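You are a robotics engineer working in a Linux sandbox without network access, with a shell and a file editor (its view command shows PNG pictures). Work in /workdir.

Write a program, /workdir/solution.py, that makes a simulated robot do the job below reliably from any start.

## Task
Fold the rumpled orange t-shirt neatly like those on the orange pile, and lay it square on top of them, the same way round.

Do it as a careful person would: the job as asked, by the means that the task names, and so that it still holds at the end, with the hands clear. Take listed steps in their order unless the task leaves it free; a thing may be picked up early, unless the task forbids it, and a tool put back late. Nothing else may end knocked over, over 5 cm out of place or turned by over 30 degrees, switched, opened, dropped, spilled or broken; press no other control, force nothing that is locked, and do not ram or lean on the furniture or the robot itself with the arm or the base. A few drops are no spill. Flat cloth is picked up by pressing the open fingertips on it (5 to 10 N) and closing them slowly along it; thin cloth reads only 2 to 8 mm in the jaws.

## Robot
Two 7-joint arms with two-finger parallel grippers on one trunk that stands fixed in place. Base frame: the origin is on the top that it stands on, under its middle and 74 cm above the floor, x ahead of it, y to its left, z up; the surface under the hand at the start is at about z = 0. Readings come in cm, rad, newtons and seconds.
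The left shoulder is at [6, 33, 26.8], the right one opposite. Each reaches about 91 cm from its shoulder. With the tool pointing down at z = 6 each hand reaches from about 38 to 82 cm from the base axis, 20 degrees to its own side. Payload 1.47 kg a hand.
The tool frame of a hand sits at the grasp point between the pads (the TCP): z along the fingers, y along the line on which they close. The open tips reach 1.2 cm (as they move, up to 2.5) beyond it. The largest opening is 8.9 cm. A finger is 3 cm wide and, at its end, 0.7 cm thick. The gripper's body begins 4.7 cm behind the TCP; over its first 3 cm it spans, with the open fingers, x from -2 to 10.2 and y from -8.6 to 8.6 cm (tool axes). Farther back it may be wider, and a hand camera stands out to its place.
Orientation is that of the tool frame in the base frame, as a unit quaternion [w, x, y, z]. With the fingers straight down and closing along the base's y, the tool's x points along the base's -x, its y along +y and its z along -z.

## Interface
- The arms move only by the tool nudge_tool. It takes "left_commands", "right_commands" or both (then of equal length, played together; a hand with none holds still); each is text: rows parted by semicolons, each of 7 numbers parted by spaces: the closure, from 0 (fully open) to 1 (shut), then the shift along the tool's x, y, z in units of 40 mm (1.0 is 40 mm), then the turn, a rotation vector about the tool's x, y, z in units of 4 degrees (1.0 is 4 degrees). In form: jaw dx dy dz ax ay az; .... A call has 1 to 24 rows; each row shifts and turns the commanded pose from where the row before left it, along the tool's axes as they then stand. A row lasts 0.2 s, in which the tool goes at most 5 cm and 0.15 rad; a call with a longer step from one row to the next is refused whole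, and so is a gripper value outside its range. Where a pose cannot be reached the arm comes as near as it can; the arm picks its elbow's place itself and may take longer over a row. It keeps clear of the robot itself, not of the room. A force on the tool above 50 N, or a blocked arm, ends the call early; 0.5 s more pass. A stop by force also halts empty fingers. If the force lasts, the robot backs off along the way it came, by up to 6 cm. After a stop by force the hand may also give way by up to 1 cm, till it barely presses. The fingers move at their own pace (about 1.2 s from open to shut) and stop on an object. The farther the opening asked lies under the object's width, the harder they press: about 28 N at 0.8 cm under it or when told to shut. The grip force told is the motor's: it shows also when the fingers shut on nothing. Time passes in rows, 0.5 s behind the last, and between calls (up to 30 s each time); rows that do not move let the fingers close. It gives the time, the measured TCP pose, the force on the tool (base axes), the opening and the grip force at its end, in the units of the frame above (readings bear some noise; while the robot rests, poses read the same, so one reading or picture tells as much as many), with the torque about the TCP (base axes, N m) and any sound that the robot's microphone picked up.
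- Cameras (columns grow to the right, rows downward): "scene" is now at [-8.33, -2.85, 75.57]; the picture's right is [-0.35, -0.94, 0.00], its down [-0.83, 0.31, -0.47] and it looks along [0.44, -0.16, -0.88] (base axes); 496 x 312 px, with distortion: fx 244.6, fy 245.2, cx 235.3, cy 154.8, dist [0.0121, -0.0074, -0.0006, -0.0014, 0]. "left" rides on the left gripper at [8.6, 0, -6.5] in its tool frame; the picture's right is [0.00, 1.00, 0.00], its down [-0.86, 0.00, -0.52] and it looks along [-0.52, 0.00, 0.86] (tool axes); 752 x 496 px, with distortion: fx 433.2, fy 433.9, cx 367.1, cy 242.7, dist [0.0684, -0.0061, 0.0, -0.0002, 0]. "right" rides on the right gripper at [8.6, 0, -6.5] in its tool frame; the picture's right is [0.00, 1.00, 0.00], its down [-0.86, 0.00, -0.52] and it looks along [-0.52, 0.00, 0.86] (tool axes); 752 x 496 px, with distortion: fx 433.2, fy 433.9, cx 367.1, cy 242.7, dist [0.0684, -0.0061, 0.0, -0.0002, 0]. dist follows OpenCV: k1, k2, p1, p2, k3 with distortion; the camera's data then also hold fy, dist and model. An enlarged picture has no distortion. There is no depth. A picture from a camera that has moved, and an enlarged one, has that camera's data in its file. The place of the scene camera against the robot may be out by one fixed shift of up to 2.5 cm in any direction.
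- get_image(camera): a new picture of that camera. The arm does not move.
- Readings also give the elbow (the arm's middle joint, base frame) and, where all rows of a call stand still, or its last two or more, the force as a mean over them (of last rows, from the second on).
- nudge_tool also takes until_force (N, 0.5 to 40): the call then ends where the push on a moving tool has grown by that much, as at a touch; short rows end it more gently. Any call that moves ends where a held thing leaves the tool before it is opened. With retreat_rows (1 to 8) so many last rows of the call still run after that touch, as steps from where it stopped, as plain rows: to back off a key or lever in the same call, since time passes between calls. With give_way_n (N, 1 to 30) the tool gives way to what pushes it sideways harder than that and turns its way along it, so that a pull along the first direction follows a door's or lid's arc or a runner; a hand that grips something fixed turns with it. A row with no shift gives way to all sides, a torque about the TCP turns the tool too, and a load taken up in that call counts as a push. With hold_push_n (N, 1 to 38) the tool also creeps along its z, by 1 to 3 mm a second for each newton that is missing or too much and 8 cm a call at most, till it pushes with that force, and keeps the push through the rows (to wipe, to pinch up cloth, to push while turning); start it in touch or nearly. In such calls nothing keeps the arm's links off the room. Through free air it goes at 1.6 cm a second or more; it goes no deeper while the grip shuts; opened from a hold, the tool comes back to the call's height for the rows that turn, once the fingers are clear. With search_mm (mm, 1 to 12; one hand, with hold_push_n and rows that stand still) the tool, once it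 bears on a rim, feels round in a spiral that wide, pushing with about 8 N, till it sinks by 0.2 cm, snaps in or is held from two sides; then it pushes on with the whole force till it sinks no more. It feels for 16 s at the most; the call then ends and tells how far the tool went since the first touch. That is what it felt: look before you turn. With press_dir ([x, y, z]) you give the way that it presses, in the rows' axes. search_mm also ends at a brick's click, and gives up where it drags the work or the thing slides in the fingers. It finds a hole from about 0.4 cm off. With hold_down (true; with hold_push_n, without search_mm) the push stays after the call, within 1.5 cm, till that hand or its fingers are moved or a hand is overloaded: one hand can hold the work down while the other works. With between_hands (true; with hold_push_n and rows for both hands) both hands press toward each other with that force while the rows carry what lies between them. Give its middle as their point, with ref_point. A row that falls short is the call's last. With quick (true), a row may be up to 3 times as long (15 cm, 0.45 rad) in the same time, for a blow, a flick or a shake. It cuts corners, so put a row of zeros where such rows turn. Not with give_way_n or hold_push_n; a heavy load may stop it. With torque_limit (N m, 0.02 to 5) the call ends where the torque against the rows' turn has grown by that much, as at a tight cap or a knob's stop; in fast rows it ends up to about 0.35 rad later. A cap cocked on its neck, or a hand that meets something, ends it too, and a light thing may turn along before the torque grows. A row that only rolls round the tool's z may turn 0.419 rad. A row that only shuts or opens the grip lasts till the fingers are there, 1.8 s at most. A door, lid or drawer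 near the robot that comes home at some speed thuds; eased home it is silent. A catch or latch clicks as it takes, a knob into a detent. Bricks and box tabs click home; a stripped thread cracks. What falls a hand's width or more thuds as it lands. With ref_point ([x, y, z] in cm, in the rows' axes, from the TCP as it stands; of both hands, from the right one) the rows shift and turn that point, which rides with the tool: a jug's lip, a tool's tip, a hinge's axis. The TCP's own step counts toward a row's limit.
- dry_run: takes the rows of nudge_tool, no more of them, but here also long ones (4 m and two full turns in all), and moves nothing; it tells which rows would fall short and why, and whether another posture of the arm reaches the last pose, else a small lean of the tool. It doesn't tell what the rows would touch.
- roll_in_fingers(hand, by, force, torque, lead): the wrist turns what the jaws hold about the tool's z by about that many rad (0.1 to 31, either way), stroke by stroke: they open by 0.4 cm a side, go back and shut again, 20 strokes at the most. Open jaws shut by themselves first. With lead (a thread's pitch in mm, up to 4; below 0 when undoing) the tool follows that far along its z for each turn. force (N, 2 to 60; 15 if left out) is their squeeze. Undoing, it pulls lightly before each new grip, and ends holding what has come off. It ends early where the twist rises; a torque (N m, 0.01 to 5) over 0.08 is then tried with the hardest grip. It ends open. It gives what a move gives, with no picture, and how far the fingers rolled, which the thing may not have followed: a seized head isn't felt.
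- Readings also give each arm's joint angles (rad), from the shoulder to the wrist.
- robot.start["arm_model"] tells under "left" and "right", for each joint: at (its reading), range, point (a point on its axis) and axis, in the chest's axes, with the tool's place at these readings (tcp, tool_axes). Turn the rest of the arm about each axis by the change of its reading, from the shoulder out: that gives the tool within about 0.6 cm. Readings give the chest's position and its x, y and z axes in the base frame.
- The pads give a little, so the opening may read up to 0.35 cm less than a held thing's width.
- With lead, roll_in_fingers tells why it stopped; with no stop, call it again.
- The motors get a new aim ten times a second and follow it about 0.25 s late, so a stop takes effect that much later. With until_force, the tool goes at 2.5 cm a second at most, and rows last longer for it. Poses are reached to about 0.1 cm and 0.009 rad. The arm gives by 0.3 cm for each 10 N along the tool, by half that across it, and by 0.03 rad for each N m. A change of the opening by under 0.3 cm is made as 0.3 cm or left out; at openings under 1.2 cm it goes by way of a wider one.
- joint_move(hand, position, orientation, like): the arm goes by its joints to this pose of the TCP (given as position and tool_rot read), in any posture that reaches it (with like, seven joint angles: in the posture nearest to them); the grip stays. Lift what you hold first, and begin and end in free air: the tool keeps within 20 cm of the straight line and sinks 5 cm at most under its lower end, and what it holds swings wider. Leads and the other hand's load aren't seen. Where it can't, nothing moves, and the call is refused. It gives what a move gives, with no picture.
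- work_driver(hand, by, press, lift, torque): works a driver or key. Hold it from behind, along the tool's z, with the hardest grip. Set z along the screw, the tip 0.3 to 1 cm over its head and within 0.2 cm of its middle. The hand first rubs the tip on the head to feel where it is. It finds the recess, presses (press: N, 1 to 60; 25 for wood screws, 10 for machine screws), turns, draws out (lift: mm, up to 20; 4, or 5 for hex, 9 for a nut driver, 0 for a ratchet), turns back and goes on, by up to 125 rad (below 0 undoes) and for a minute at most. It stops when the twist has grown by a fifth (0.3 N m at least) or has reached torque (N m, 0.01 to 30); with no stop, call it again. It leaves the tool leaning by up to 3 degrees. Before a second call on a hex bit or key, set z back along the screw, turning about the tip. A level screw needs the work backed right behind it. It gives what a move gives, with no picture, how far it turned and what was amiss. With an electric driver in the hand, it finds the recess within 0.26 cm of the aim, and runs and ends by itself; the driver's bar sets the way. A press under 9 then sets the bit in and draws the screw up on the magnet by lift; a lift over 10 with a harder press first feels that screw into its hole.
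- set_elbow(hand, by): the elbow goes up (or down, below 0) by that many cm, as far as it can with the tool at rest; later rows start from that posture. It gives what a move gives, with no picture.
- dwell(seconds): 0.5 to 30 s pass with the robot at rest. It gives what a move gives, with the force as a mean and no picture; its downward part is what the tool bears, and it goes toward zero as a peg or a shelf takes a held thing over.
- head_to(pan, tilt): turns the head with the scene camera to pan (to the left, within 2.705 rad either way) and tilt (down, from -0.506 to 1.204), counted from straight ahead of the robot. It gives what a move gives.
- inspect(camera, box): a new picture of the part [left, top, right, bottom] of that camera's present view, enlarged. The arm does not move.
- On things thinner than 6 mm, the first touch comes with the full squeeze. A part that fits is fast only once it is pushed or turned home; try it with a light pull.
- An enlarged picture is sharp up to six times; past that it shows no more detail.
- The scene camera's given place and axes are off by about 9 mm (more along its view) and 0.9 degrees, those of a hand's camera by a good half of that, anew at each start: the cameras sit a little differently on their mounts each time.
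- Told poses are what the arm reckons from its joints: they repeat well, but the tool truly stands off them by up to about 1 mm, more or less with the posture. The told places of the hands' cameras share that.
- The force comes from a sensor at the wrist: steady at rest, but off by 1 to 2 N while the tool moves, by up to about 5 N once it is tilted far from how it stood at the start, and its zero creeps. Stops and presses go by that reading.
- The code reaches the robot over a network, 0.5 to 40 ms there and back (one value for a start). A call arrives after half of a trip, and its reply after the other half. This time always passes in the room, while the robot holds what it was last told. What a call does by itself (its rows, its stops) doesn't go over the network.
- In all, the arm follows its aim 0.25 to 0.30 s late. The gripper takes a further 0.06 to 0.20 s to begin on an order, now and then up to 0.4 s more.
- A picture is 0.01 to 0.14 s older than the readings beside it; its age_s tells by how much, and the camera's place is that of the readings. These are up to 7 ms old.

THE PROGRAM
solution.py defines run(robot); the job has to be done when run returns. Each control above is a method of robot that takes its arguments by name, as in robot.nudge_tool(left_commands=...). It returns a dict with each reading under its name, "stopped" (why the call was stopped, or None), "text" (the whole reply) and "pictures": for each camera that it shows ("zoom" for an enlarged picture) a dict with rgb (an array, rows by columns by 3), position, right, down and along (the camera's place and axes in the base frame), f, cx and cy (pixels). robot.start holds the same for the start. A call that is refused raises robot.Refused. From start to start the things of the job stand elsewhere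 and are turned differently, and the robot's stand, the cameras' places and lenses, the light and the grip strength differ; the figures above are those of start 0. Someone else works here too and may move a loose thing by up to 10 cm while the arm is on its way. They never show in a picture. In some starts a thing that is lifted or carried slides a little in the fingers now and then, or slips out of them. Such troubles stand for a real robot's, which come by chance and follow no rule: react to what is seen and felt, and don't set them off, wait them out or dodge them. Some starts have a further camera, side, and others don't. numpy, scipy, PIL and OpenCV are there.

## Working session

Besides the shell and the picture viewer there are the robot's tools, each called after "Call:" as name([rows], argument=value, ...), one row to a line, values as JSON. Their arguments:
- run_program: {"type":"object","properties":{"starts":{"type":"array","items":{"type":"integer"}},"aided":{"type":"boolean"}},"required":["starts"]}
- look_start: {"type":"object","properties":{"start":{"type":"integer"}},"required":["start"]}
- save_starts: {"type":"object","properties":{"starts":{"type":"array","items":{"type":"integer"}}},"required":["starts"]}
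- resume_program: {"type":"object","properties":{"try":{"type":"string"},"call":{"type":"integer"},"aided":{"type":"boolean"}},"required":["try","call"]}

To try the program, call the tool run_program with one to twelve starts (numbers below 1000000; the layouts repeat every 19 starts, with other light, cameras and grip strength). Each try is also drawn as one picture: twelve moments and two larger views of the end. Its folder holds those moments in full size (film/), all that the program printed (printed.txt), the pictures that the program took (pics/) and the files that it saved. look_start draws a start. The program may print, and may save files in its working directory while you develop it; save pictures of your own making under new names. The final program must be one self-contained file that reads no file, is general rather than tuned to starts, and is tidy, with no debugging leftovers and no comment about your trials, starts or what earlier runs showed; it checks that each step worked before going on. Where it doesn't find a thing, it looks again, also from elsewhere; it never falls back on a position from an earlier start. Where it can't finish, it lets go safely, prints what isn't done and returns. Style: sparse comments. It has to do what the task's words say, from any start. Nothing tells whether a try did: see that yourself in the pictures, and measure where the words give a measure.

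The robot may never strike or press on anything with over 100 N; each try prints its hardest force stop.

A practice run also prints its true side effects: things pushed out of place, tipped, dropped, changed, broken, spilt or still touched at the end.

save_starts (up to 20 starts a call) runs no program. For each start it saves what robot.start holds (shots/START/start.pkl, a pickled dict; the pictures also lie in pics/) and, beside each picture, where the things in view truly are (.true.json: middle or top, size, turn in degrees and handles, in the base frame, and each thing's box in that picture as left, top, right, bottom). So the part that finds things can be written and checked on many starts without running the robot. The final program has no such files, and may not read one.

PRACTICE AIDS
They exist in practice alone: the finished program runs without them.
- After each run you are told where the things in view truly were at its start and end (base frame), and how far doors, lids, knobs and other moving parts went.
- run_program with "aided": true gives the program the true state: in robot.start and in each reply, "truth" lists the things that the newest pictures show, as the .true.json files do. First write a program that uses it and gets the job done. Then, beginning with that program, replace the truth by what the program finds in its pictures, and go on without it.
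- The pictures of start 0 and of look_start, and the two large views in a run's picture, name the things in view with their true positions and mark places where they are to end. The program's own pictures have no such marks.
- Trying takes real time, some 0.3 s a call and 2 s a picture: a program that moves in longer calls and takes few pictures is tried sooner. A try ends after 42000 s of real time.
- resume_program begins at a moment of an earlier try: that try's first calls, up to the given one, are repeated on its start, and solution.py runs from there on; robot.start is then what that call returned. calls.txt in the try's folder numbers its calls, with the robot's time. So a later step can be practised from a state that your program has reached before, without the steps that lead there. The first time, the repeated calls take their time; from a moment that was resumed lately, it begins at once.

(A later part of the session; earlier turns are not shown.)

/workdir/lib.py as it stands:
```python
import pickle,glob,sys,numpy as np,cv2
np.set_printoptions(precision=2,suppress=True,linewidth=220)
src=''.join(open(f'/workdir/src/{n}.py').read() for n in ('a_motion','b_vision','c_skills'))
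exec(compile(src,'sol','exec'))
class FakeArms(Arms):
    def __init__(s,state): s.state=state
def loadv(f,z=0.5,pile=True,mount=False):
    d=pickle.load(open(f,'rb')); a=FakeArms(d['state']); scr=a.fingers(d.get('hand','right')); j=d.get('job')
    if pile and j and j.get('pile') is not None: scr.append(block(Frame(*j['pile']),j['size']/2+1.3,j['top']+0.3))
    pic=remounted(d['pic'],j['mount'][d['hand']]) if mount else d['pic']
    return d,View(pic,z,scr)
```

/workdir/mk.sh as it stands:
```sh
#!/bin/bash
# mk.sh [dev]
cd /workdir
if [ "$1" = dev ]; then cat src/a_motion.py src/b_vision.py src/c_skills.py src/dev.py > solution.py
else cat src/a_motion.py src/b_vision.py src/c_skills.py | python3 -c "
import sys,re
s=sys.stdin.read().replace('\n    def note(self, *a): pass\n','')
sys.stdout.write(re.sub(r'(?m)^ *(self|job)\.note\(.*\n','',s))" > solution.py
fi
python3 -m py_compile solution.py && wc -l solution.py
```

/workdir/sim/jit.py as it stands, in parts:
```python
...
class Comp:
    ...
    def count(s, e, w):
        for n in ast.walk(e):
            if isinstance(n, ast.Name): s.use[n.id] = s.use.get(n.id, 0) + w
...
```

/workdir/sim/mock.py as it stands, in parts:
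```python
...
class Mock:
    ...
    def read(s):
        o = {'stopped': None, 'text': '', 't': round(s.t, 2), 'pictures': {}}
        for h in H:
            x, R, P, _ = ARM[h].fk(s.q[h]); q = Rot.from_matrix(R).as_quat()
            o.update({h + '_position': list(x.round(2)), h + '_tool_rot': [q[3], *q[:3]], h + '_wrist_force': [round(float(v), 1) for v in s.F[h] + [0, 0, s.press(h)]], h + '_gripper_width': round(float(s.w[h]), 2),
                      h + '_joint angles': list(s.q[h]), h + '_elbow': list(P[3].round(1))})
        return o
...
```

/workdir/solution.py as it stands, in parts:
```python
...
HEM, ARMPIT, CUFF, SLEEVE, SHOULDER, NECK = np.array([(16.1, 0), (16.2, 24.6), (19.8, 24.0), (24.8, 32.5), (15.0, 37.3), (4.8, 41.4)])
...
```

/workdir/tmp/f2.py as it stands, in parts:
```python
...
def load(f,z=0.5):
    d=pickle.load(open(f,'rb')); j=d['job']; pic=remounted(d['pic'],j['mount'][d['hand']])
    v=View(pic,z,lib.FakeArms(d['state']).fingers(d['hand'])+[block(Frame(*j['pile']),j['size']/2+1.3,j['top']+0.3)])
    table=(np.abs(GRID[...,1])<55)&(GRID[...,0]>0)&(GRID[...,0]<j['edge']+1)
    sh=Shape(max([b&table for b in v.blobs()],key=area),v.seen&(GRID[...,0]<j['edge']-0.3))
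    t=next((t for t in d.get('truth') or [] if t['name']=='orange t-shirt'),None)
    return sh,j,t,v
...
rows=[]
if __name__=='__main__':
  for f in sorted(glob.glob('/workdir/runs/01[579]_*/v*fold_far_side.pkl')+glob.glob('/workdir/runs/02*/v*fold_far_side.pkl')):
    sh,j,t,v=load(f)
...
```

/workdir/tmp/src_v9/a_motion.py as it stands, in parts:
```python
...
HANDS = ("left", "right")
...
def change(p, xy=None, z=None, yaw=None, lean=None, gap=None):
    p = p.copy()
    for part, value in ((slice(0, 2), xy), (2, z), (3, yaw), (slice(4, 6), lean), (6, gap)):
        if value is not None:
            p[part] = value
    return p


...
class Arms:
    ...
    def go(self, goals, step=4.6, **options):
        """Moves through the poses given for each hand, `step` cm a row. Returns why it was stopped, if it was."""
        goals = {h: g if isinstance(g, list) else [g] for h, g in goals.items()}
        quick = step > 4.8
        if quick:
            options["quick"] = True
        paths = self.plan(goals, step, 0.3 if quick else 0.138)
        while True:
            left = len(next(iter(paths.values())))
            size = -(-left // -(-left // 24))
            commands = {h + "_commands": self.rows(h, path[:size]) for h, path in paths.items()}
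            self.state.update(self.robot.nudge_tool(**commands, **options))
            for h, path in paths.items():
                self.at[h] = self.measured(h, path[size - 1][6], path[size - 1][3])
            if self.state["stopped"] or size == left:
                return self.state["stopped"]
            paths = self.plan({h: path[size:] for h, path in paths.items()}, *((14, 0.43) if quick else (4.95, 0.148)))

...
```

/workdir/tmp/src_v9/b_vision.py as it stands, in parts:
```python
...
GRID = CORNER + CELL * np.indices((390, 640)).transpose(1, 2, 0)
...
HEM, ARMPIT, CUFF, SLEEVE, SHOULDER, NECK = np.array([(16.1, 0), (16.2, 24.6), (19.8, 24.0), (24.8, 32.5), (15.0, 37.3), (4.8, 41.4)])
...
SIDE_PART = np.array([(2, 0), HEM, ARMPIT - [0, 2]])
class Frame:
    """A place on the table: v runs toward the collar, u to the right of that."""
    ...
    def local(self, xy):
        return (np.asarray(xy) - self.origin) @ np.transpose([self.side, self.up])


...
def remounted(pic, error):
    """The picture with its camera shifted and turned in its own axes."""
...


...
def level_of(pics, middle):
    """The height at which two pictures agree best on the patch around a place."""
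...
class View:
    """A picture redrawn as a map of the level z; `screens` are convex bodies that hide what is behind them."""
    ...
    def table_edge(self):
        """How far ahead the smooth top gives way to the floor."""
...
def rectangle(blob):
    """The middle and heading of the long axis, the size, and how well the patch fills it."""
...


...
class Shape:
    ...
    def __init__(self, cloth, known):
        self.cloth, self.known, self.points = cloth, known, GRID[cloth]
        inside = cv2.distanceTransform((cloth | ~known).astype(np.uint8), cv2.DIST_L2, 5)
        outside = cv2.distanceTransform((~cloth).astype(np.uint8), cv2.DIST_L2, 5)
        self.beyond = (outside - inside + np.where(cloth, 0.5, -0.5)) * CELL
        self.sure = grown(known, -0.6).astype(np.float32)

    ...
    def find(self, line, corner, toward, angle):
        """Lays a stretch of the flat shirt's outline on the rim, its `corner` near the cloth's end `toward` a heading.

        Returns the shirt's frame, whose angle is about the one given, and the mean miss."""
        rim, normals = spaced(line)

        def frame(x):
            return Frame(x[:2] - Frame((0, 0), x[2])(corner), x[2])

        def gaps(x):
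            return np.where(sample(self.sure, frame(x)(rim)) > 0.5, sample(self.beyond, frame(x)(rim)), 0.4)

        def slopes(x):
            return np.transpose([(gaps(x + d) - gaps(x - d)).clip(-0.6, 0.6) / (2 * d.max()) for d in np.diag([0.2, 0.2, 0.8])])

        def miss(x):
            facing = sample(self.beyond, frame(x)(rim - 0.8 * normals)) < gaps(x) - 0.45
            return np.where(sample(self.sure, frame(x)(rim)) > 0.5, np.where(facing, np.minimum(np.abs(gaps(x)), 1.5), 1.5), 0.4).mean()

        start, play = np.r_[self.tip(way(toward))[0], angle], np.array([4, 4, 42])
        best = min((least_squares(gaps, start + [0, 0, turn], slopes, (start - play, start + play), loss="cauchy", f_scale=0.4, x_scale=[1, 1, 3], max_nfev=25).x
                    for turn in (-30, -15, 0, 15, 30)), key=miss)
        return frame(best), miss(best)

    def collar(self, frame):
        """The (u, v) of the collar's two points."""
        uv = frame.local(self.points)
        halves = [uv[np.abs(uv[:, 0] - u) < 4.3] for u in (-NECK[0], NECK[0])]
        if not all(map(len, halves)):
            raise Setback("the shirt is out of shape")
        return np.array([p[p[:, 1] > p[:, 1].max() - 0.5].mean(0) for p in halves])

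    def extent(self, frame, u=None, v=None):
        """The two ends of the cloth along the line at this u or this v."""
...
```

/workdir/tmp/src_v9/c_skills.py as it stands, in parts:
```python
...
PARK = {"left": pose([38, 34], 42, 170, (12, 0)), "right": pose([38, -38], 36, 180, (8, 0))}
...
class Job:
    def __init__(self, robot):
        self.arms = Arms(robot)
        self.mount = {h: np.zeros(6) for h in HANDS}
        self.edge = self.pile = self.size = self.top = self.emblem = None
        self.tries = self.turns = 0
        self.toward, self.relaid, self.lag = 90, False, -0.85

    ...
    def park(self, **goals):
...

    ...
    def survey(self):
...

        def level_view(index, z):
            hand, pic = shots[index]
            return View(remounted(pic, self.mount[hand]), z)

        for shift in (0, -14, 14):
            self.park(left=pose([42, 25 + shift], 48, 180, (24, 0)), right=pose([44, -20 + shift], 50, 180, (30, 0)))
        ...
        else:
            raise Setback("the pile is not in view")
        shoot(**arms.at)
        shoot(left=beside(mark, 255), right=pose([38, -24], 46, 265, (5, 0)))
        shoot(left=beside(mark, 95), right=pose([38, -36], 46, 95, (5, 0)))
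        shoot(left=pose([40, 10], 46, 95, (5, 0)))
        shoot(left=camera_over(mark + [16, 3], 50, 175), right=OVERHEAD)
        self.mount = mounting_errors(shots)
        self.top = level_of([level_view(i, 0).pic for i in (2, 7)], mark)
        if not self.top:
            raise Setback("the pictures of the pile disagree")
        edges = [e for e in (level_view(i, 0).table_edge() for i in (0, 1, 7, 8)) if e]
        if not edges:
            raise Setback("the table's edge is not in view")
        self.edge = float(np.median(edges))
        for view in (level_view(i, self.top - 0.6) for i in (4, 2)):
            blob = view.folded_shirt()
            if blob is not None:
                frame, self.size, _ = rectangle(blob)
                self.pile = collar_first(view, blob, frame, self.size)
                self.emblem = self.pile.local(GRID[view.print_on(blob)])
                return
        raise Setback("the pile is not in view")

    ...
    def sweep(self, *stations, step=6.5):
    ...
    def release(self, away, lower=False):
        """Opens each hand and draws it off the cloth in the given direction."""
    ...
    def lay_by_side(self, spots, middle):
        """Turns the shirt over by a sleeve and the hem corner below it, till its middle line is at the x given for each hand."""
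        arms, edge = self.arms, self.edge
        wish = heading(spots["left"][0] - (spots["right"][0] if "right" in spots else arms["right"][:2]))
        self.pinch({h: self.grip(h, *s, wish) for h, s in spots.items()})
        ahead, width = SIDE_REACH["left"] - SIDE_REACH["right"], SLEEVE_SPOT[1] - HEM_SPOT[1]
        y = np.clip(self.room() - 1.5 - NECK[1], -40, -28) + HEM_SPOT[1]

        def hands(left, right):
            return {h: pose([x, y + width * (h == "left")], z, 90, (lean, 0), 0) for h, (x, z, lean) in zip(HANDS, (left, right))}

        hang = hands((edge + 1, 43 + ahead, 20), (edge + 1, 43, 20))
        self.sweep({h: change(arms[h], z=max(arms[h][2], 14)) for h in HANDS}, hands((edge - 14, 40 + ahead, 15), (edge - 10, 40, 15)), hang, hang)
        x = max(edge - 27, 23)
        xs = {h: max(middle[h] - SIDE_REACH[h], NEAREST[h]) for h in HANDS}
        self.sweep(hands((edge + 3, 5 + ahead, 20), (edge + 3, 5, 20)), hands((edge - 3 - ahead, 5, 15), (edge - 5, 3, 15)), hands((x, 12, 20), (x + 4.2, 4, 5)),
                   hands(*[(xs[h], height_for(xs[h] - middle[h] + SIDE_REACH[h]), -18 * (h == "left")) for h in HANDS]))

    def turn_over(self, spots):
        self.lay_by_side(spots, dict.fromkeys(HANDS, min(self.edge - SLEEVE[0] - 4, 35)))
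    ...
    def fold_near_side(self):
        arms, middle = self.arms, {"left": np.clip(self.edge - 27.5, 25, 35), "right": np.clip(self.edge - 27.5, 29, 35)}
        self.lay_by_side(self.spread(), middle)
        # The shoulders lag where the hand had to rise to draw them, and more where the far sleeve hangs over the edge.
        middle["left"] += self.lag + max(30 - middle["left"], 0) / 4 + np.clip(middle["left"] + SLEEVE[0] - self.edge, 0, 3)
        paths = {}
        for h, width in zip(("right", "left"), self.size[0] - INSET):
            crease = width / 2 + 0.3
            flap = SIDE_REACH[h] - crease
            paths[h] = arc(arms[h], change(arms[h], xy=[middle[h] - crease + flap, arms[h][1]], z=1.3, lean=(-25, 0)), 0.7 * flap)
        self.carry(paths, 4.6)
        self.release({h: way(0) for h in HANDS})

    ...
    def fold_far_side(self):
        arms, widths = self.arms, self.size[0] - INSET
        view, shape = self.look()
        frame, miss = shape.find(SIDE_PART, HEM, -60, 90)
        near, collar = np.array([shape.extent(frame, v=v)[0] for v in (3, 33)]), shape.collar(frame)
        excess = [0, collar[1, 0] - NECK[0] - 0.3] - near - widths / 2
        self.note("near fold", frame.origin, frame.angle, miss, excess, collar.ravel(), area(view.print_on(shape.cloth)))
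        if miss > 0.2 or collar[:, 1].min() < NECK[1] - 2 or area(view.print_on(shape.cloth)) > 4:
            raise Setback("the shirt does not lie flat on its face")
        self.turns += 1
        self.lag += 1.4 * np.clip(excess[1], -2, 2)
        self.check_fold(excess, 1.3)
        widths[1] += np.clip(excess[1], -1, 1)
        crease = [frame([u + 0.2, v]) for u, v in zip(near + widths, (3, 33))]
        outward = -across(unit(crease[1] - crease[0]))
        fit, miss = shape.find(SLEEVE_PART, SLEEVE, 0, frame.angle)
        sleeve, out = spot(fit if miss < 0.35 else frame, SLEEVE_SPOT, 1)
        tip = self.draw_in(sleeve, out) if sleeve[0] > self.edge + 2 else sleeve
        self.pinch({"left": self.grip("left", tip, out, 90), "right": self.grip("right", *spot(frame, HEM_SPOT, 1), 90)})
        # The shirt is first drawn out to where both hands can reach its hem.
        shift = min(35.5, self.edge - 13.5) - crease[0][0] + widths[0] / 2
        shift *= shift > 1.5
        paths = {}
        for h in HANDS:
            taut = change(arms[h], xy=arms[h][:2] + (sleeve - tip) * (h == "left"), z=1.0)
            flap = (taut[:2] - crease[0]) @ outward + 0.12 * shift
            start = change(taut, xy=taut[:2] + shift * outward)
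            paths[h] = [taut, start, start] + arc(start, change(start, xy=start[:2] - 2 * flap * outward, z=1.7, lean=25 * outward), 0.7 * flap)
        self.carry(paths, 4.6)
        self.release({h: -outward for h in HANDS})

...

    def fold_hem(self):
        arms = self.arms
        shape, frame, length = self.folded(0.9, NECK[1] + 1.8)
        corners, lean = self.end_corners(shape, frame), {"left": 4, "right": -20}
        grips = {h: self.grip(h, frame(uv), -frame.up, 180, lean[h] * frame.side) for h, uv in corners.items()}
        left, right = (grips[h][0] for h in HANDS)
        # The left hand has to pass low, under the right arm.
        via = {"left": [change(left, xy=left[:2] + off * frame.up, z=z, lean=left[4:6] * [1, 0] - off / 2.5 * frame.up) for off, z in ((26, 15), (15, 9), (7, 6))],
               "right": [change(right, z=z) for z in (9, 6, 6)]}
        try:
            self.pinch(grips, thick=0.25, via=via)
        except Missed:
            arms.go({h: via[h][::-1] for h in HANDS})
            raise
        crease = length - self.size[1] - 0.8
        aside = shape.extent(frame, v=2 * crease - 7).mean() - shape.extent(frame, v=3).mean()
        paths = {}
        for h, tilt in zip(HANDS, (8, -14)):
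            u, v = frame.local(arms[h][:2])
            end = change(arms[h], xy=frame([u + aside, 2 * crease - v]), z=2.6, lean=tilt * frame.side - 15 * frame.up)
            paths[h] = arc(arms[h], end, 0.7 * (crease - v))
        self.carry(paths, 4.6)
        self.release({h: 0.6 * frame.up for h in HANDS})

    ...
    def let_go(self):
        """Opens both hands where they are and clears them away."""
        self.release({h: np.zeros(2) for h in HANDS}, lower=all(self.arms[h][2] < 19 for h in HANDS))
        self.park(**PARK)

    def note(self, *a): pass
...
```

View /workdir/tmp/m.png

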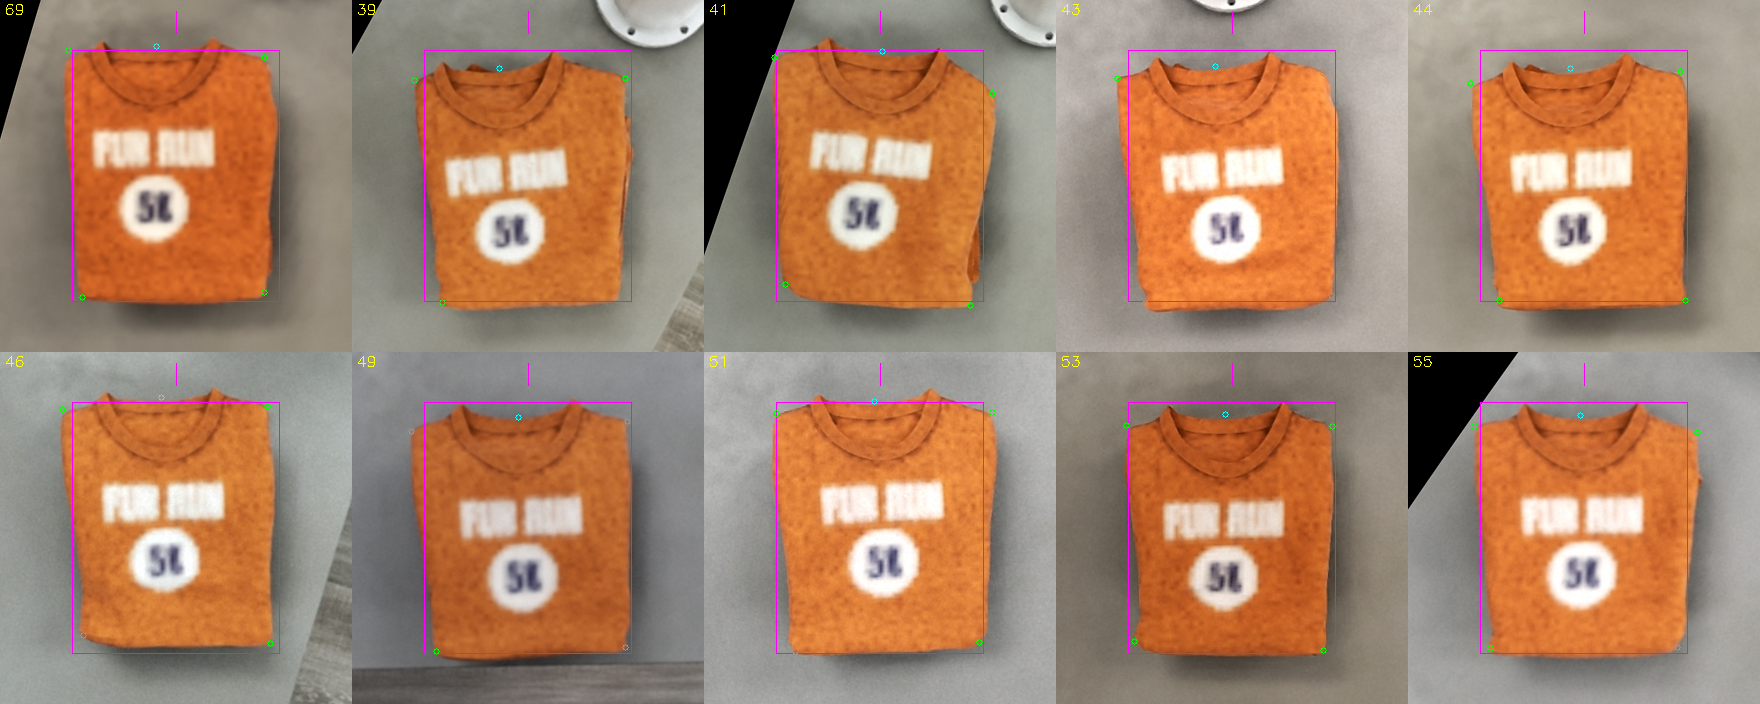

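```bash
cd /workdir && python3 ov.py 021 5 5.2 90 48:23:175
```

```text
(no output)
```

View /workdir/tmp/m.png

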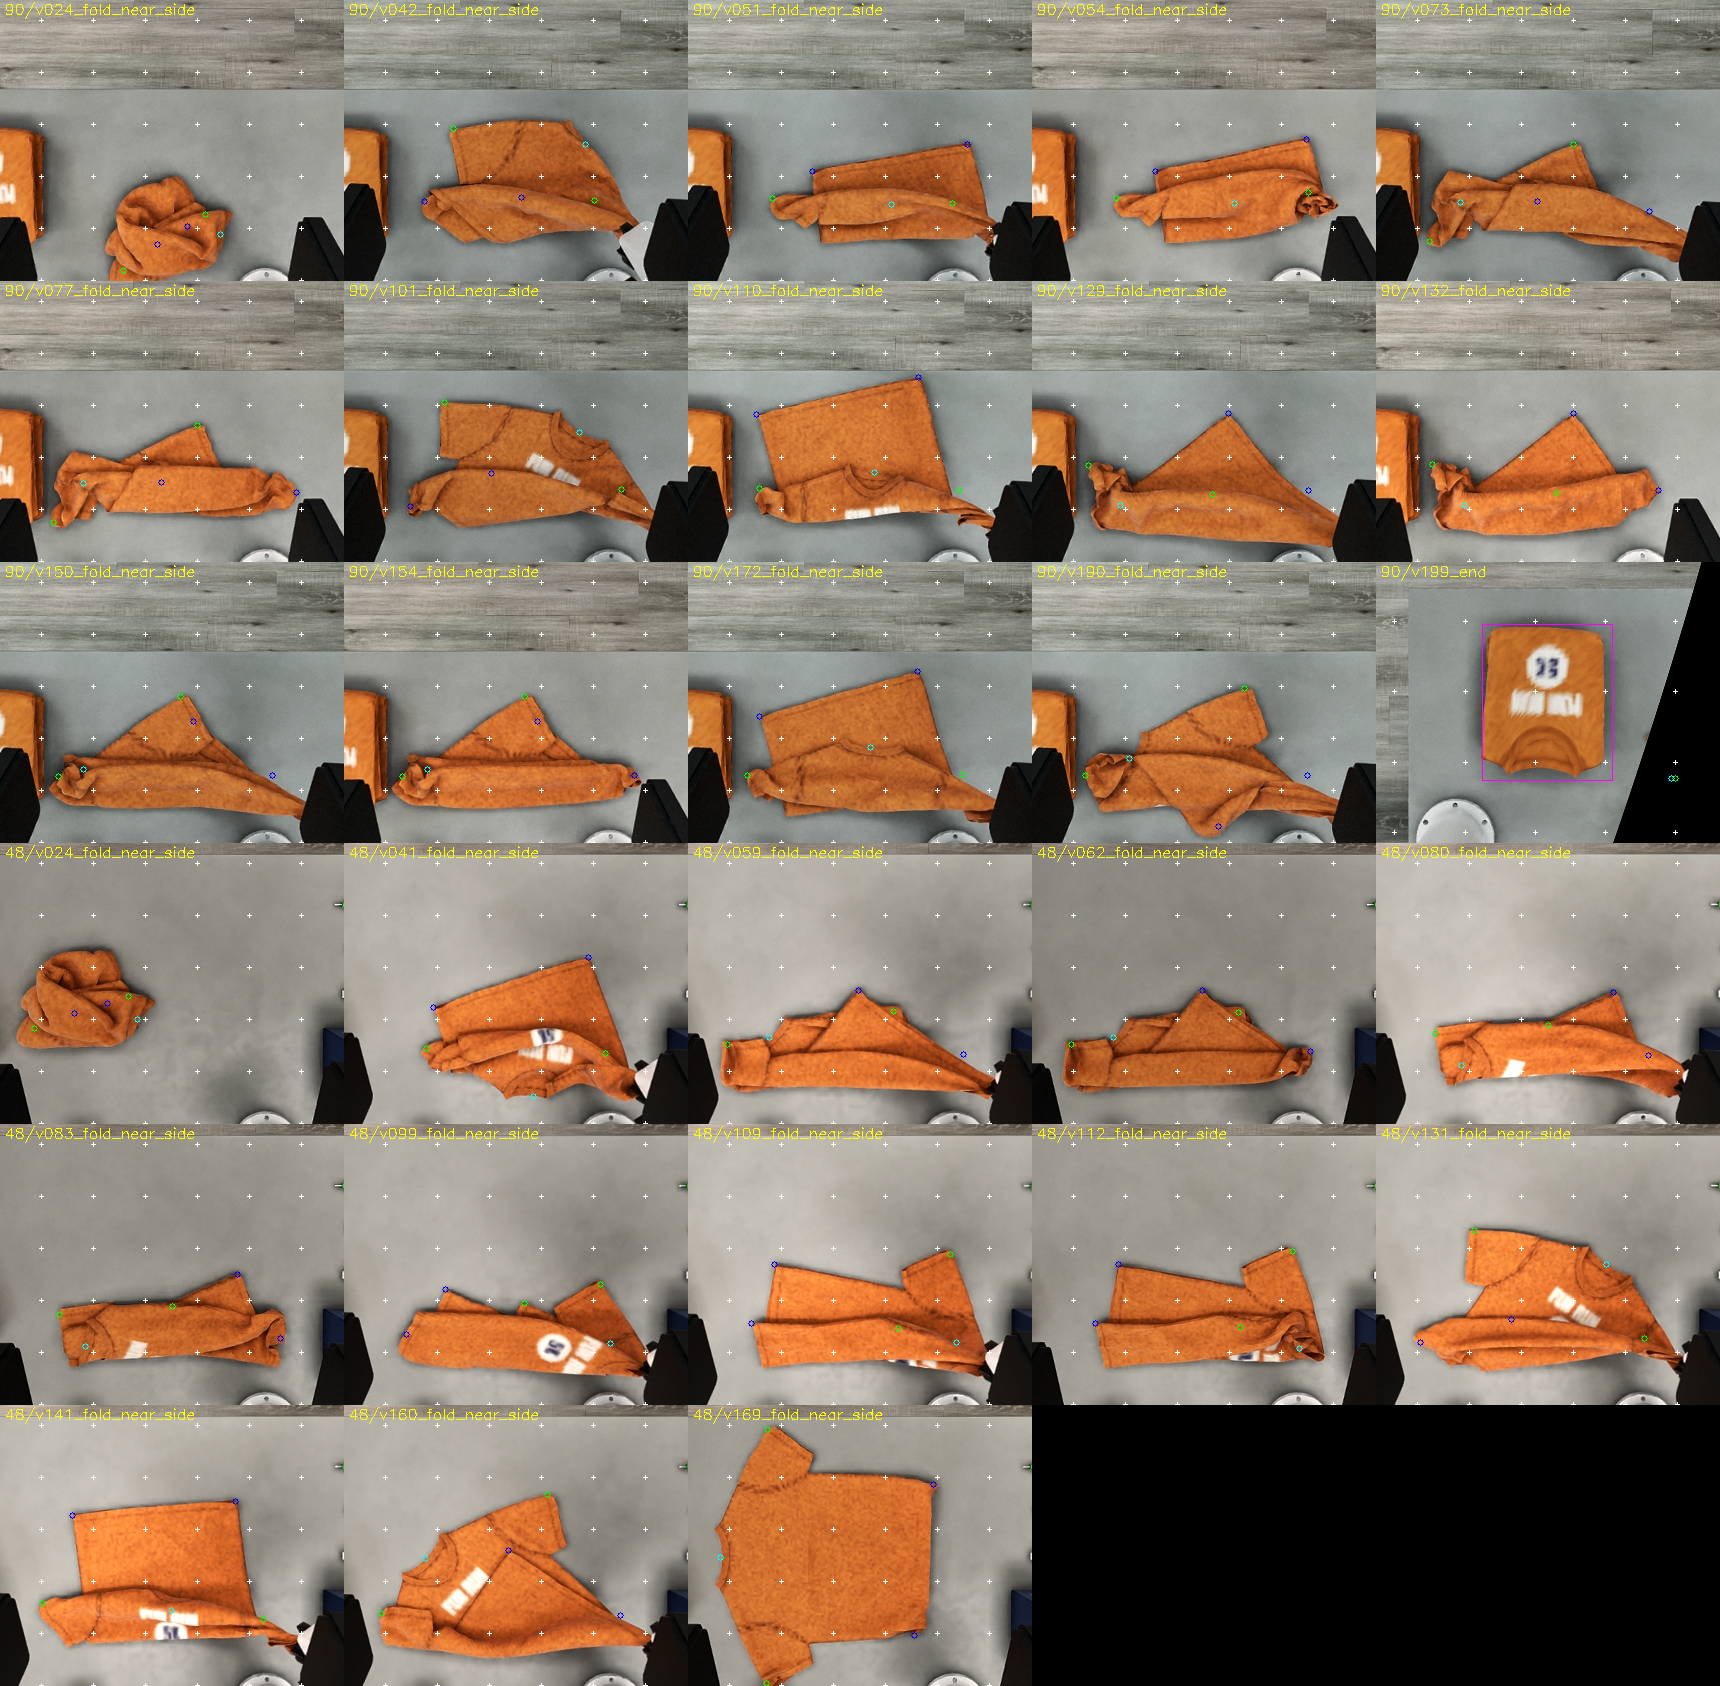

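```bash
cd /workdir && python3 zf.py 021 39 41 69; grep -A14 "NOTE folded" runs/021_start41/log.txt | tail -15 | sed -E 's/ q\[[^]]*\]//g' | cut -c1-200; ls runs/021_start41 | grep stack
```

```text
NOTE folded [34.9 -8. ] 86.5 [18.6 22.8] 0.91 [18.2 18.5 18.8]
   #162 nudge11 t=220.1 r=5363 l[ 26.6 -19.2   6. ] F[-0.2  0.2 -0.2] w5.48 r[ 41.8 -20.2   5.9] F[-0.9  1.  -0.1] w5.51 
   #163 nudge4 t=221.5 r=5386 l[ 26.5 -19.1   3.5] F[-0.5  0.2  0. ] w5.51 r[ 41.9 -20.4   3.5] F[-0.6  0.8  0.4] w5.51 
   #164 nudge2 t=222.4 r=5409 l[ 26.6 -19.2   3.4] F[-0.2 -0.4  3.3] w5.51 r[ 41.9 -20.5   3.4] F[0.6 0.2 2.8] w5.51 
   #165 nudge5 t=224.0 r=5467 l[ 26.6 -16.5   2.9] F[-1.2 -1.3  8.8] w0.76 r[ 42.1 -17.5   2.9] F[-0.9 -0.9 12.4] w0.59 
   #167 nudge15 t=227.6 r=5587 l[16.5 23.6 31.3] F[-1.  -1.1 -0.5] w0.65 r[16.1  8.6 31.2] F[ 0.   0.9 -0.3] w0.41 
   #169 nudge11 t=230.3 r=5709 l[37.9 24.2  9.3] F[-2.9 -0.5  2.3] w0.68 r[38.2  9.   9.3] F[-1.8  0.8  0.9] w0.43 
   #171 nudge5 t=231.9 r=5757 l[40.3 24.3 17.3] F[-1.3 -0.8 -0.4] w3.56 r[40.7  9.  17.2] F[-0.5  0.9 -0.3] w3.65 
stack ->  t=232 hem [[19.1, 12.8, 6.6], [22.6, 22.2, 6.7]] sleeves [[21.6, 13.9, 8.3], [21.4, 21.5, 6.3]] neck [15.5, 16.5, 6.4] open 0.29 top 9.6
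   #173 nudge9 t=234.3 r=5765 l[33.6 26.9 46.5] F[-1.  -0.1  0.3] w8.88 r[ 40.1 -18.9  55.4] F[-0.2 -1.1  0.7] w8.88 
   #174 joint1 t=235.8 r=5770 l[33.6 26.9 46.5] F[-0.6 -0.1  0.2] w8.88 r[ 40.1 -19.   55.2] F[ 0.  -1.   0.3] w8.88 
NOTE print [-0.6  1.6] -9.0 0.92
NOTE on pile [0.9 0.8] (array([20.2, 23.7]), np.float64(0.8682776052107446))
check_pile ->  t=236 hem [[19.1, 12.8, 6.6], [22.6, 22.2, 6.7]] sleeves [[21.6, 13.9, 8.3], [21.4, 21.5, 6.3]] neck [15.5, 16.5, 6.4] open 0.29 top 9.6
   #176 nudge8 t=238.4 r=5780 l[37.6 33.9 44.4] F[-0.3  0.1  0.2] w8.88 r[ 37.6 -38.1  38.5] F[ 0.  -0.5  0.1] w8.88 
s165_stack.jpg
s167_stack.jpg
s169_stack.jpg
s171_stack.jpg
v159_stack.pkl
v161_stack.pkl
```

View /workdir/tmp/m.png

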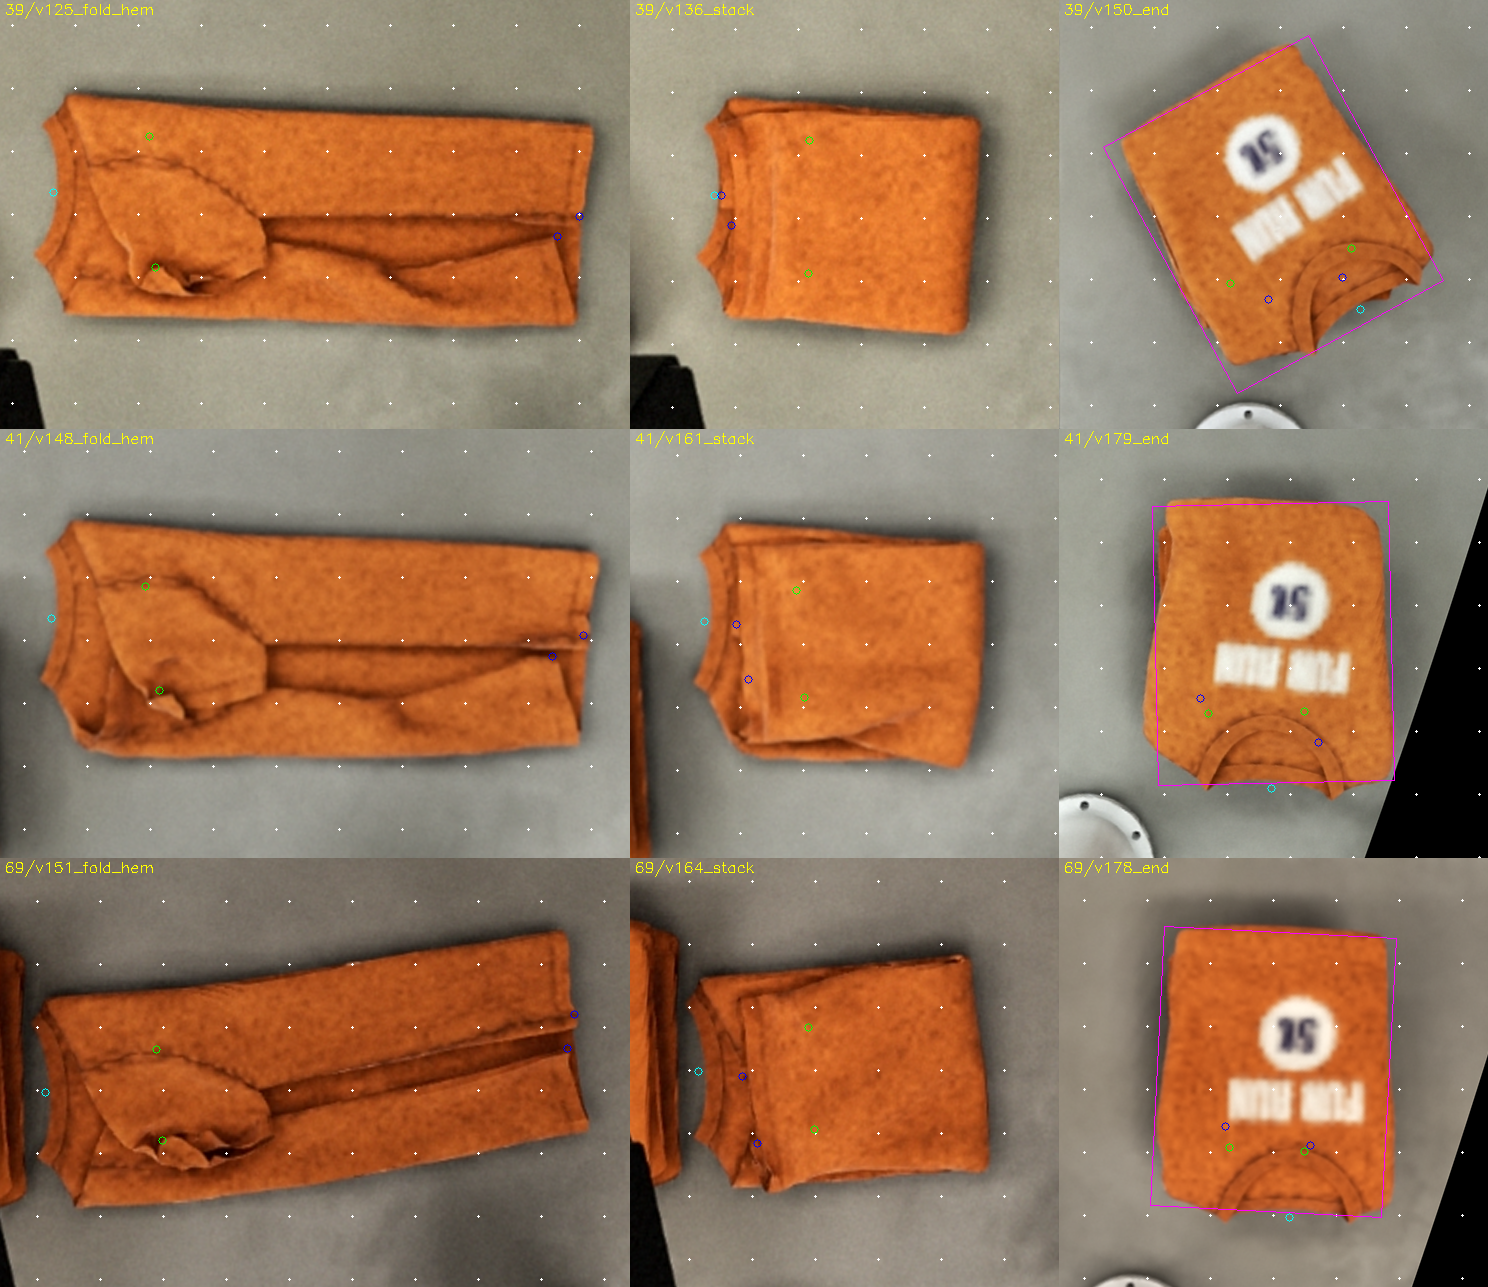

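```bash
cd /workdir/tmp && cat > f4.py <<'E'
from f2 import *
for d in sorted(glob.glob('/workdir/runs/01[579]_*')+glob.glob('/workdir/runs/02*')):
    run=int(d.split('/')[-1][:3]); fs=sorted(glob.glob(d+'/v*.pkl'))
    for i,(a,b) in enumerate(zip(fs,fs[1:])):
        if ('fold_far_side' in a or 'draw_in' in a) and 'fold_hem' in b:
            if 'draw_in' in a: a=fs[i-1]
            sh,j,t,_=load(a); frame,miss=sh.find(SIDE_PART,HEM,-60,90); half=j['size'][0]/2
            near=np.array([sh.extent(frame,v=v)[0] for v in (3,33)]); c=sh.collar(frame); tn=frame.local(t['neck'][:2])
            if run==21: w=2*half-0.6; w+=np.clip(c[1,0]-5.1-near[1]-w/2,-1,1); wh=2*half-1.6
            elif run==20: w=2*half+np.clip(0.7*(c[:,0].mean()-near[1]-half),-1,0.7); wh=2*half-2
            else: w=wh=2*half+np.clip(-0.6*(near[1]+half),-0.8,0.8)
            shift=min(35.5,j['edge']-13.5)-frame([near[0]+wh+0.2,3])[0]+wh/2; shift*=shift>1.5
            s2,_,t2,_=load(b,0.9); f2,size,fill=rectangle(s2.cloth); f2=Frame(f2.origin,f2.angle+180*(f2.up[1]<0)); f2=Frame(f2([0,-size[1]/2]),f2.angle)
            e=s2.extent(f2,v=35); eh=s2.extent(f2,v=3.5); n2=f2.local(t2['neck'][:2])[0]
            n0=tn[0]-near[1]
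            rows.append((shift>3,run,d.split('start')[-1].ljust(3),'E%.0f shift %.1f'%(j['edge'],shift),'near %.1f -> %+.1f'%(n0,n2-e[0]-n0),'far plan %.1f -> %+.1f'%(w-n0,e[1]-n2-w+n0),'hem plan %.1f -> %+.1f'%(wh,eh[1]-eh[0]-wh),'a %.0f'%frame.angle))
for r in sorted(rows): print(*r[1:])
E
python3 f4.py
```

```text
15 36  E62 shift 0.0 near 8.3 -> +0.3 far plan 10.2 -> +0.1 hem plan 18.5 -> -0.4 a 90
15 5   E62 shift 0.0 near 8.8 -> +0.3 far plan 9.9 -> -0.0 hem plan 18.7 -> -0.3 a 87
17 25  E62 shift 0.0 near 7.8 -> +0.4 far plan 10.5 -> -0.0 hem plan 18.3 -> +0.1 a 87
17 27  E62 shift 0.0 near 9.1 -> +0.3 far plan 9.7 -> +0.1 hem plan 18.8 -> -0.4 a 87
17 29  E62 shift 0.0 near 8.6 -> +0.8 far plan 9.3 -> +0.3 hem plan 17.9 -> +0.4 a 89
17 30  E62 shift 1.6 near 8.8 -> +0.4 far plan 9.8 -> -0.1 hem plan 18.6 -> -0.3 a 88
17 32  E62 shift 0.0 near 9.2 -> -0.0 far plan 9.5 -> +0.2 hem plan 18.7 -> +0.4 a 90
19 26  E62 shift 0.0 near 9.4 -> -0.0 far plan 9.9 -> +0.1 hem plan 19.3 -> -0.6 a 88
19 26  E62 shift 2.2 near 7.7 -> +0.2 far plan 10.2 -> +0.6 hem plan 17.8 -> +0.6 a 89
19 34  E62 shift 0.0 near 9.4 -> +0.3 far plan 9.8 -> -0.4 hem plan 19.2 -> -0.6 a 86
20 23  E62 shift 1.5 near 10.5 -> +0.4 far plan 8.7 -> +0.1 hem plan 16.5 -> +0.5 a 86
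21 43  E62 shift 0.0 near 9.3 -> +0.5 far plan 8.7 -> -0.2 hem plan 16.8 -> +0.3 a 89
21 44  E62 shift 0.0 near 9.9 -> +0.2 far plan 9.0 -> -0.2 hem plan 16.8 -> -0.2 a 86
21 46  E62 shift 0.0 near 9.1 -> +0.6 far plan 8.7 -> -0.3 hem plan 16.8 -> +0.3 a 89
21 48  E62 shift 0.0 near 9.7 -> +0.3 far plan 9.0 -> +0.1 hem plan 16.8 -> -0.1 a 88
21 49  E62 shift 0.0 near 9.4 -> +0.5 far plan 8.9 -> +0.3 hem plan 16.6 -> +0.2 a 92
21 51  E62 shift 0.0 near 9.6 -> +0.5 far plan 8.9 -> -0.1 hem plan 16.8 -> +0.1 a 85
21 53  E62 shift 0.0 near 9.1 -> +0.3 far plan 9.2 -> -0.1 hem plan 16.9 -> +0.2 a 88
21 55  E62 shift 0.0 near 9.5 -> +0.2 far plan 9.1 -> -0.2 hem plan 17.1 -> +0.2 a 87
15 18  E52 shift 7.7 near 7.5 -> +0.3 far plan 10.1 -> +0.7 hem plan 17.7 -> +1.3 a 95
15 3   E58 shift 4.8 near 10.2 -> +0.5 far plan 9.4 -> +0.1 hem plan 19.6 -> +1.1 a 87
17 20  E57 shift 6.3 near 9.2 -> +0.8 far plan 9.3 -> +0.0 hem plan 18.5 -> +0.4 a 87
19 28  E57 shift 5.6 near 9.5 -> +0.2 far plan 9.5 -> +0.4 hem plan 19.0 -> -0.1 a 88
19 28  E57 shift 6.0 near 10.7 -> +0.7 far plan 8.5 -> +0.2 hem plan 19.2 -> -0.1 a 85
19 31  E52 shift 7.4 near 10.9 -> +0.9 far plan 8.4 -> -0.9 hem plan 19.4 -> +0.7 a 89
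19 37  E52 shift 7.1 near 8.8 -> +0.7 far plan 10.2 -> +0.5 hem plan 19.0 -> +0.4 a 92
19 37  E52 shift 8.0 near 8.1 -> +0.8 far plan 10.5 -> -0.7 hem plan 18.6 -> +1.0 a 92
19 52  E47 shift 4.7 near 9.3 -> +0.4 far plan 10.1 -> +3.5 hem plan 19.4 -> +0.9 a 88
19 52  E47 shift 5.5 near 8.5 -> +0.2 far plan 10.1 -> +2.4 hem plan 18.5 -> +0.8 a 91
19 52  E47 shift 5.5 near 8.9 -> +0.7 far plan 10.3 -> +2.0 hem plan 19.2 -> +0.5 a 88
20 35  E57 shift 6.1 near 7.5 -> +0.0 far plan 11.1 -> +0.1 hem plan 16.4 -> -1.1 a 90
20 38  E57 shift 6.1 near 8.0 -> +1.0 far plan 9.8 -> -0.3 hem plan 16.8 -> -0.3 a 88
20 56  E52 shift 7.8 near 8.4 -> +0.2 far plan 9.6 -> -1.3 hem plan 16.4 -> -0.6 a 94
20 71  E47 shift 5.6 near 9.7 -> +0.6 far plan 9.6 -> -2.0 hem plan 16.6 -> +0.5 a 88
21 39  E57 shift 6.2 near 9.1 -> +0.5 far plan 8.9 -> -1.0 hem plan 17.0 -> -0.4 a 85
21 41  E57 shift 6.6 near 10.4 -> +0.4 far plan 8.8 -> -0.8 hem plan 17.1 -> -1.0 a 85
21 69  E52 shift 7.6 near 9.3 -> +0.8 far plan 8.6 -> -1.3 hem plan 16.8 -> -0.1 a 92
```

```bash
cd /workdir && python3 - <<'E'
p='src/c_skills.py'; s=open(p).read()
def rep(a,b):
    global s
    assert s.count(a)==1,(a,s.count(a)); s=s.replace(a,b)
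rep("90, False, -0.85","90, False, 0")
rep('max(30 - middle["left"], 0) / 4','max(30 - middle["left"], 0) / 7')
rep("collar[1, 0] - NECK[0] - 0.3]","collar[1, 0] - NECK[0]]")
rep("self.lag += 1.4 * np.clip(excess[1], -2, 2)","self.lag += np.clip(excess[1], -2, 2)")
rep("@ outward + 0.12 * shift",'@ outward + 0.07 * shift * (h == "right")')
open(p,'w').write(s)
E
./mk.sh; python3 - <<'E'
import ast,re,collections
s=open('/workdir/solution.py').read(); t=ast.parse(s)
names=collections.Counter(re.findall(r'[A-Za-z_]\w*',s))
defs=[n.name for n in ast.walk(t) if isinstance(n,(ast.FunctionDef,ast.ClassDef))]+[x.id for n in t.body if isinstance(n,ast.Assign) for g in n.targets for x in ast.walk(g) if isinstance(x,ast.Name)]
print('unused:',[d for d in defs if names[d]<2])
for f in ast.walk(t):
    if isinstance(f,ast.FunctionDef):
        st={x.id for x in ast.walk(f) if isinstance(x,ast.Name) and isinstance(x.ctx,ast.Store)}|{a.arg for a in f.args.args}
        ld={x.id for x in ast.walk(f) if isinstance(x,ast.Name) and isinstance(x.ctx,ast.Load)}
        if st-ld-{'_','self'}: print(f.name,st-ld-{'_','self'})
print('attrs never read:',{x.attr for x in ast.walk(t) if isinstance(x,ast.Attribute) and isinstance(x.ctx,ast.Store)}-{x.attr for x in ast.walk(t) if isinstance(x,ast.Attribute) and isinstance(x.ctx,ast.Load)})
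print(sorted(map(len,s.split('\n')))[-12:])
E
grep -n "options\|\.z\b" solution.py | cut -c1-150
```

```text
1056 solution.py
unused: ['run', '__getitem__', '__call__']
attrs never read: {'z', 'known'}
[142, 143, 144, 145, 146, 147, 148, 149, 151, 161, 161, 163]
172:    def go(self, goals, step=4.6, **options):
177:            options["quick"] = True
183:            self.state.update(self.robot.nudge_tool(**commands, **options))
360:        self.pic, self.z = pic, z
```

```bash
cd /workdir && python3 - <<'E'
def edit(p,pairs):
    s=open(p).read()
    for a,b in pairs:
        assert s.count(a)==1,(a,s.count(a)); s=s.replace(a,b)
    open(p,'w').write(s)
edit('src/a_motion.py',[
("def go(self, goals, step=4.6, **options):","def go(self, goals, step=4.6):"),
('''        quick = step > 4.8
        if quick:
            options["quick"] = True
''','''        quick = step > 4.8
        options = {"quick": True} if quick else {}
'''),
])
edit('src/b_vision.py',[
("        self.pic, self.z = pic, z\n",""),
("self.cloth, self.known, self.points = cloth, known, GRID[cloth]","self.cloth, self.points = cloth, GRID[cloth]"),
('''        best = min((least_squares(gaps, start + [0, 0, turn], slopes, (start - play, start + play), loss="cauchy", f_scale=0.4, x_scale=[1, 1, 3], max_nfev=25).x
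                    for turn in (-30, -15, 0, 15, 30)), key=miss)
''','''        fits = [least_squares(gaps, start + [0, 0, turn], slopes, (start - play, start + play),
                              loss="cauchy", f_scale=0.4, x_scale=[1, 1, 3], max_nfev=25).x for turn in (-30, -15, 0, 15, 30)]
        best = min(fits, key=miss)
'''),
('"""The (u, v) of the collar\'s two points."""','"""The (u, v) of the collar\'s near and far point."""'),
])
edit('src/c_skills.py',[
('''        def level_view(index, z):
            hand, pic = shots[index]
            return View(remounted(pic, self.mount[hand]), z)

''',''),
('''        self.top = level_of([level_view(i, 0).pic for i in (2, 7)], mark)
''','''        pics = [remounted(pic, self.mount[hand]) for hand, pic in shots]
        self.top = level_of([pics[2], pics[7]], mark)
'''),
("level_view(i, 0).table_edge()","View(pics[i], 0).table_edge()"),
("level_view(i, self.top - 0.6)","View(pics[i], self.top - 0.6)"),
('''        self.sweep(hands((edge + 3, 5 + ahead, 20), (edge + 3, 5, 20)), hands((edge - 3 - ahead, 5, 15), (edge - 5, 3, 15)), hands((x, 12, 20), (x + 4.2, 4, 5)),
''','''        self.sweep(hands((edge + 3, 5 + ahead, 20), (edge + 3, 5, 20)),
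                   hands((edge - 3 - ahead, 5, 15), (edge - 5, 3, 15)),
                   hands((x, 12, 20), (x + 4.2, 4, 5)),
'''),
('''        via = {"left": [change(left, xy=left[:2] + off * frame.up, z=z, lean=left[4:6] * [1, 0] - off / 2.5 * frame.up) for off, z in ((26, 15), (15, 9), (7, 6))],
''','''        via = {"left": [change(left, xy=left[:2] + off * frame.up, z=z, lean=left[4:6] * [1, 0] - off / 2.5 * frame.up)
                        for off, z in ((26, 15), (15, 9), (7, 6))],
'''),
('''        """Opens both hands where they are and clears them away."""
        self.release({h: np.zeros(2) for h in HANDS}, lower=all(self.arms[h][2] < 19 for h in HANDS))
        self.park(**PARK)
''','''        self.release({h: np.zeros(2) for h in HANDS}, lower=all(self.arms[h][2] < 19 for h in HANDS))
'''),
])
E
./mk.sh; cd sim; export SUB=$'self.tries = self.turns = 0=>self.tries = 0\n        self.turns = 7;allowed * (1 if=>allowed * (9 if;if flat and area=>if area'; timeout 70 python3 go.py 4 "flat=((33,-35),0,1)" 2>&1 | cut -c1-160 | head -17; cd ..; ls runs/021_start43 | grep -v "pkl\|jpg"; ls runs/021_start43/pics | grep -v "scene\|zoom" | tail -8; head -5 runs/021_start43/calls.txt | cut -c1-200
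```

```text
1053 solution.py
  t=17 far side 0.34 0.09 31.0 7
  t=17 print 45.12
t=23 pinch (24,31 w0.34) (15,2 w0.34) x0
t=29 lay_by_side (24,31 w0.34) (15,2 w0.34) x26
t=34 fold_near_side - - x14
  t=36 near fold [ 32.8 -29.4] 87.21 0.1 [-0.8 -0.6] [-5.1 40.1  5.4 40.4] 0.0
t=41 pinch (-24,32 w0.34) (-15,1 w0.34) x22
t=46 fold_far_side - - x62
  t=50 folded [35.4 -9.5] 87.8 [20.2 40.1] 0.92 [19.7 19.6 20.3]
t=56 pinch (10,1 spread w0.55) (-10,1 spread w0.62) x102
t=60 fold_hem - - x3880
  t=62 print [ 0.  -0.1] 0.0 0.89
  t=64 folded [36.7 -1.1] 88.03 [24.5 23.7] 0.88 [22.5 23.9 24.4]
t=71 pinch (8,16 spread w0.80) (-10,16 spread w0.97) x6288
t=78 stack - - x4182
calls.txt
film
film.png
log.txt
pics
printed.txt
solution.py
160_right.json
160_right.png
176_left.json
176_left.png
179_right.json
179_right.png
180_left.json
180_left.png
1 3.2 s nudge_tool
2 3.2 s get_image
3 4.5 s nudge_tool
4 5.2 s nudge_tool
5 5.3 s get_image
```

```bash
cd /workdir && rm -rf tmp/src_v10 && cp -r src tmp/src_v10 && cp solution.py tmp/solution_v10.py && grep -c "note\|pickle\|truth" solution.py
```

```text
0
```

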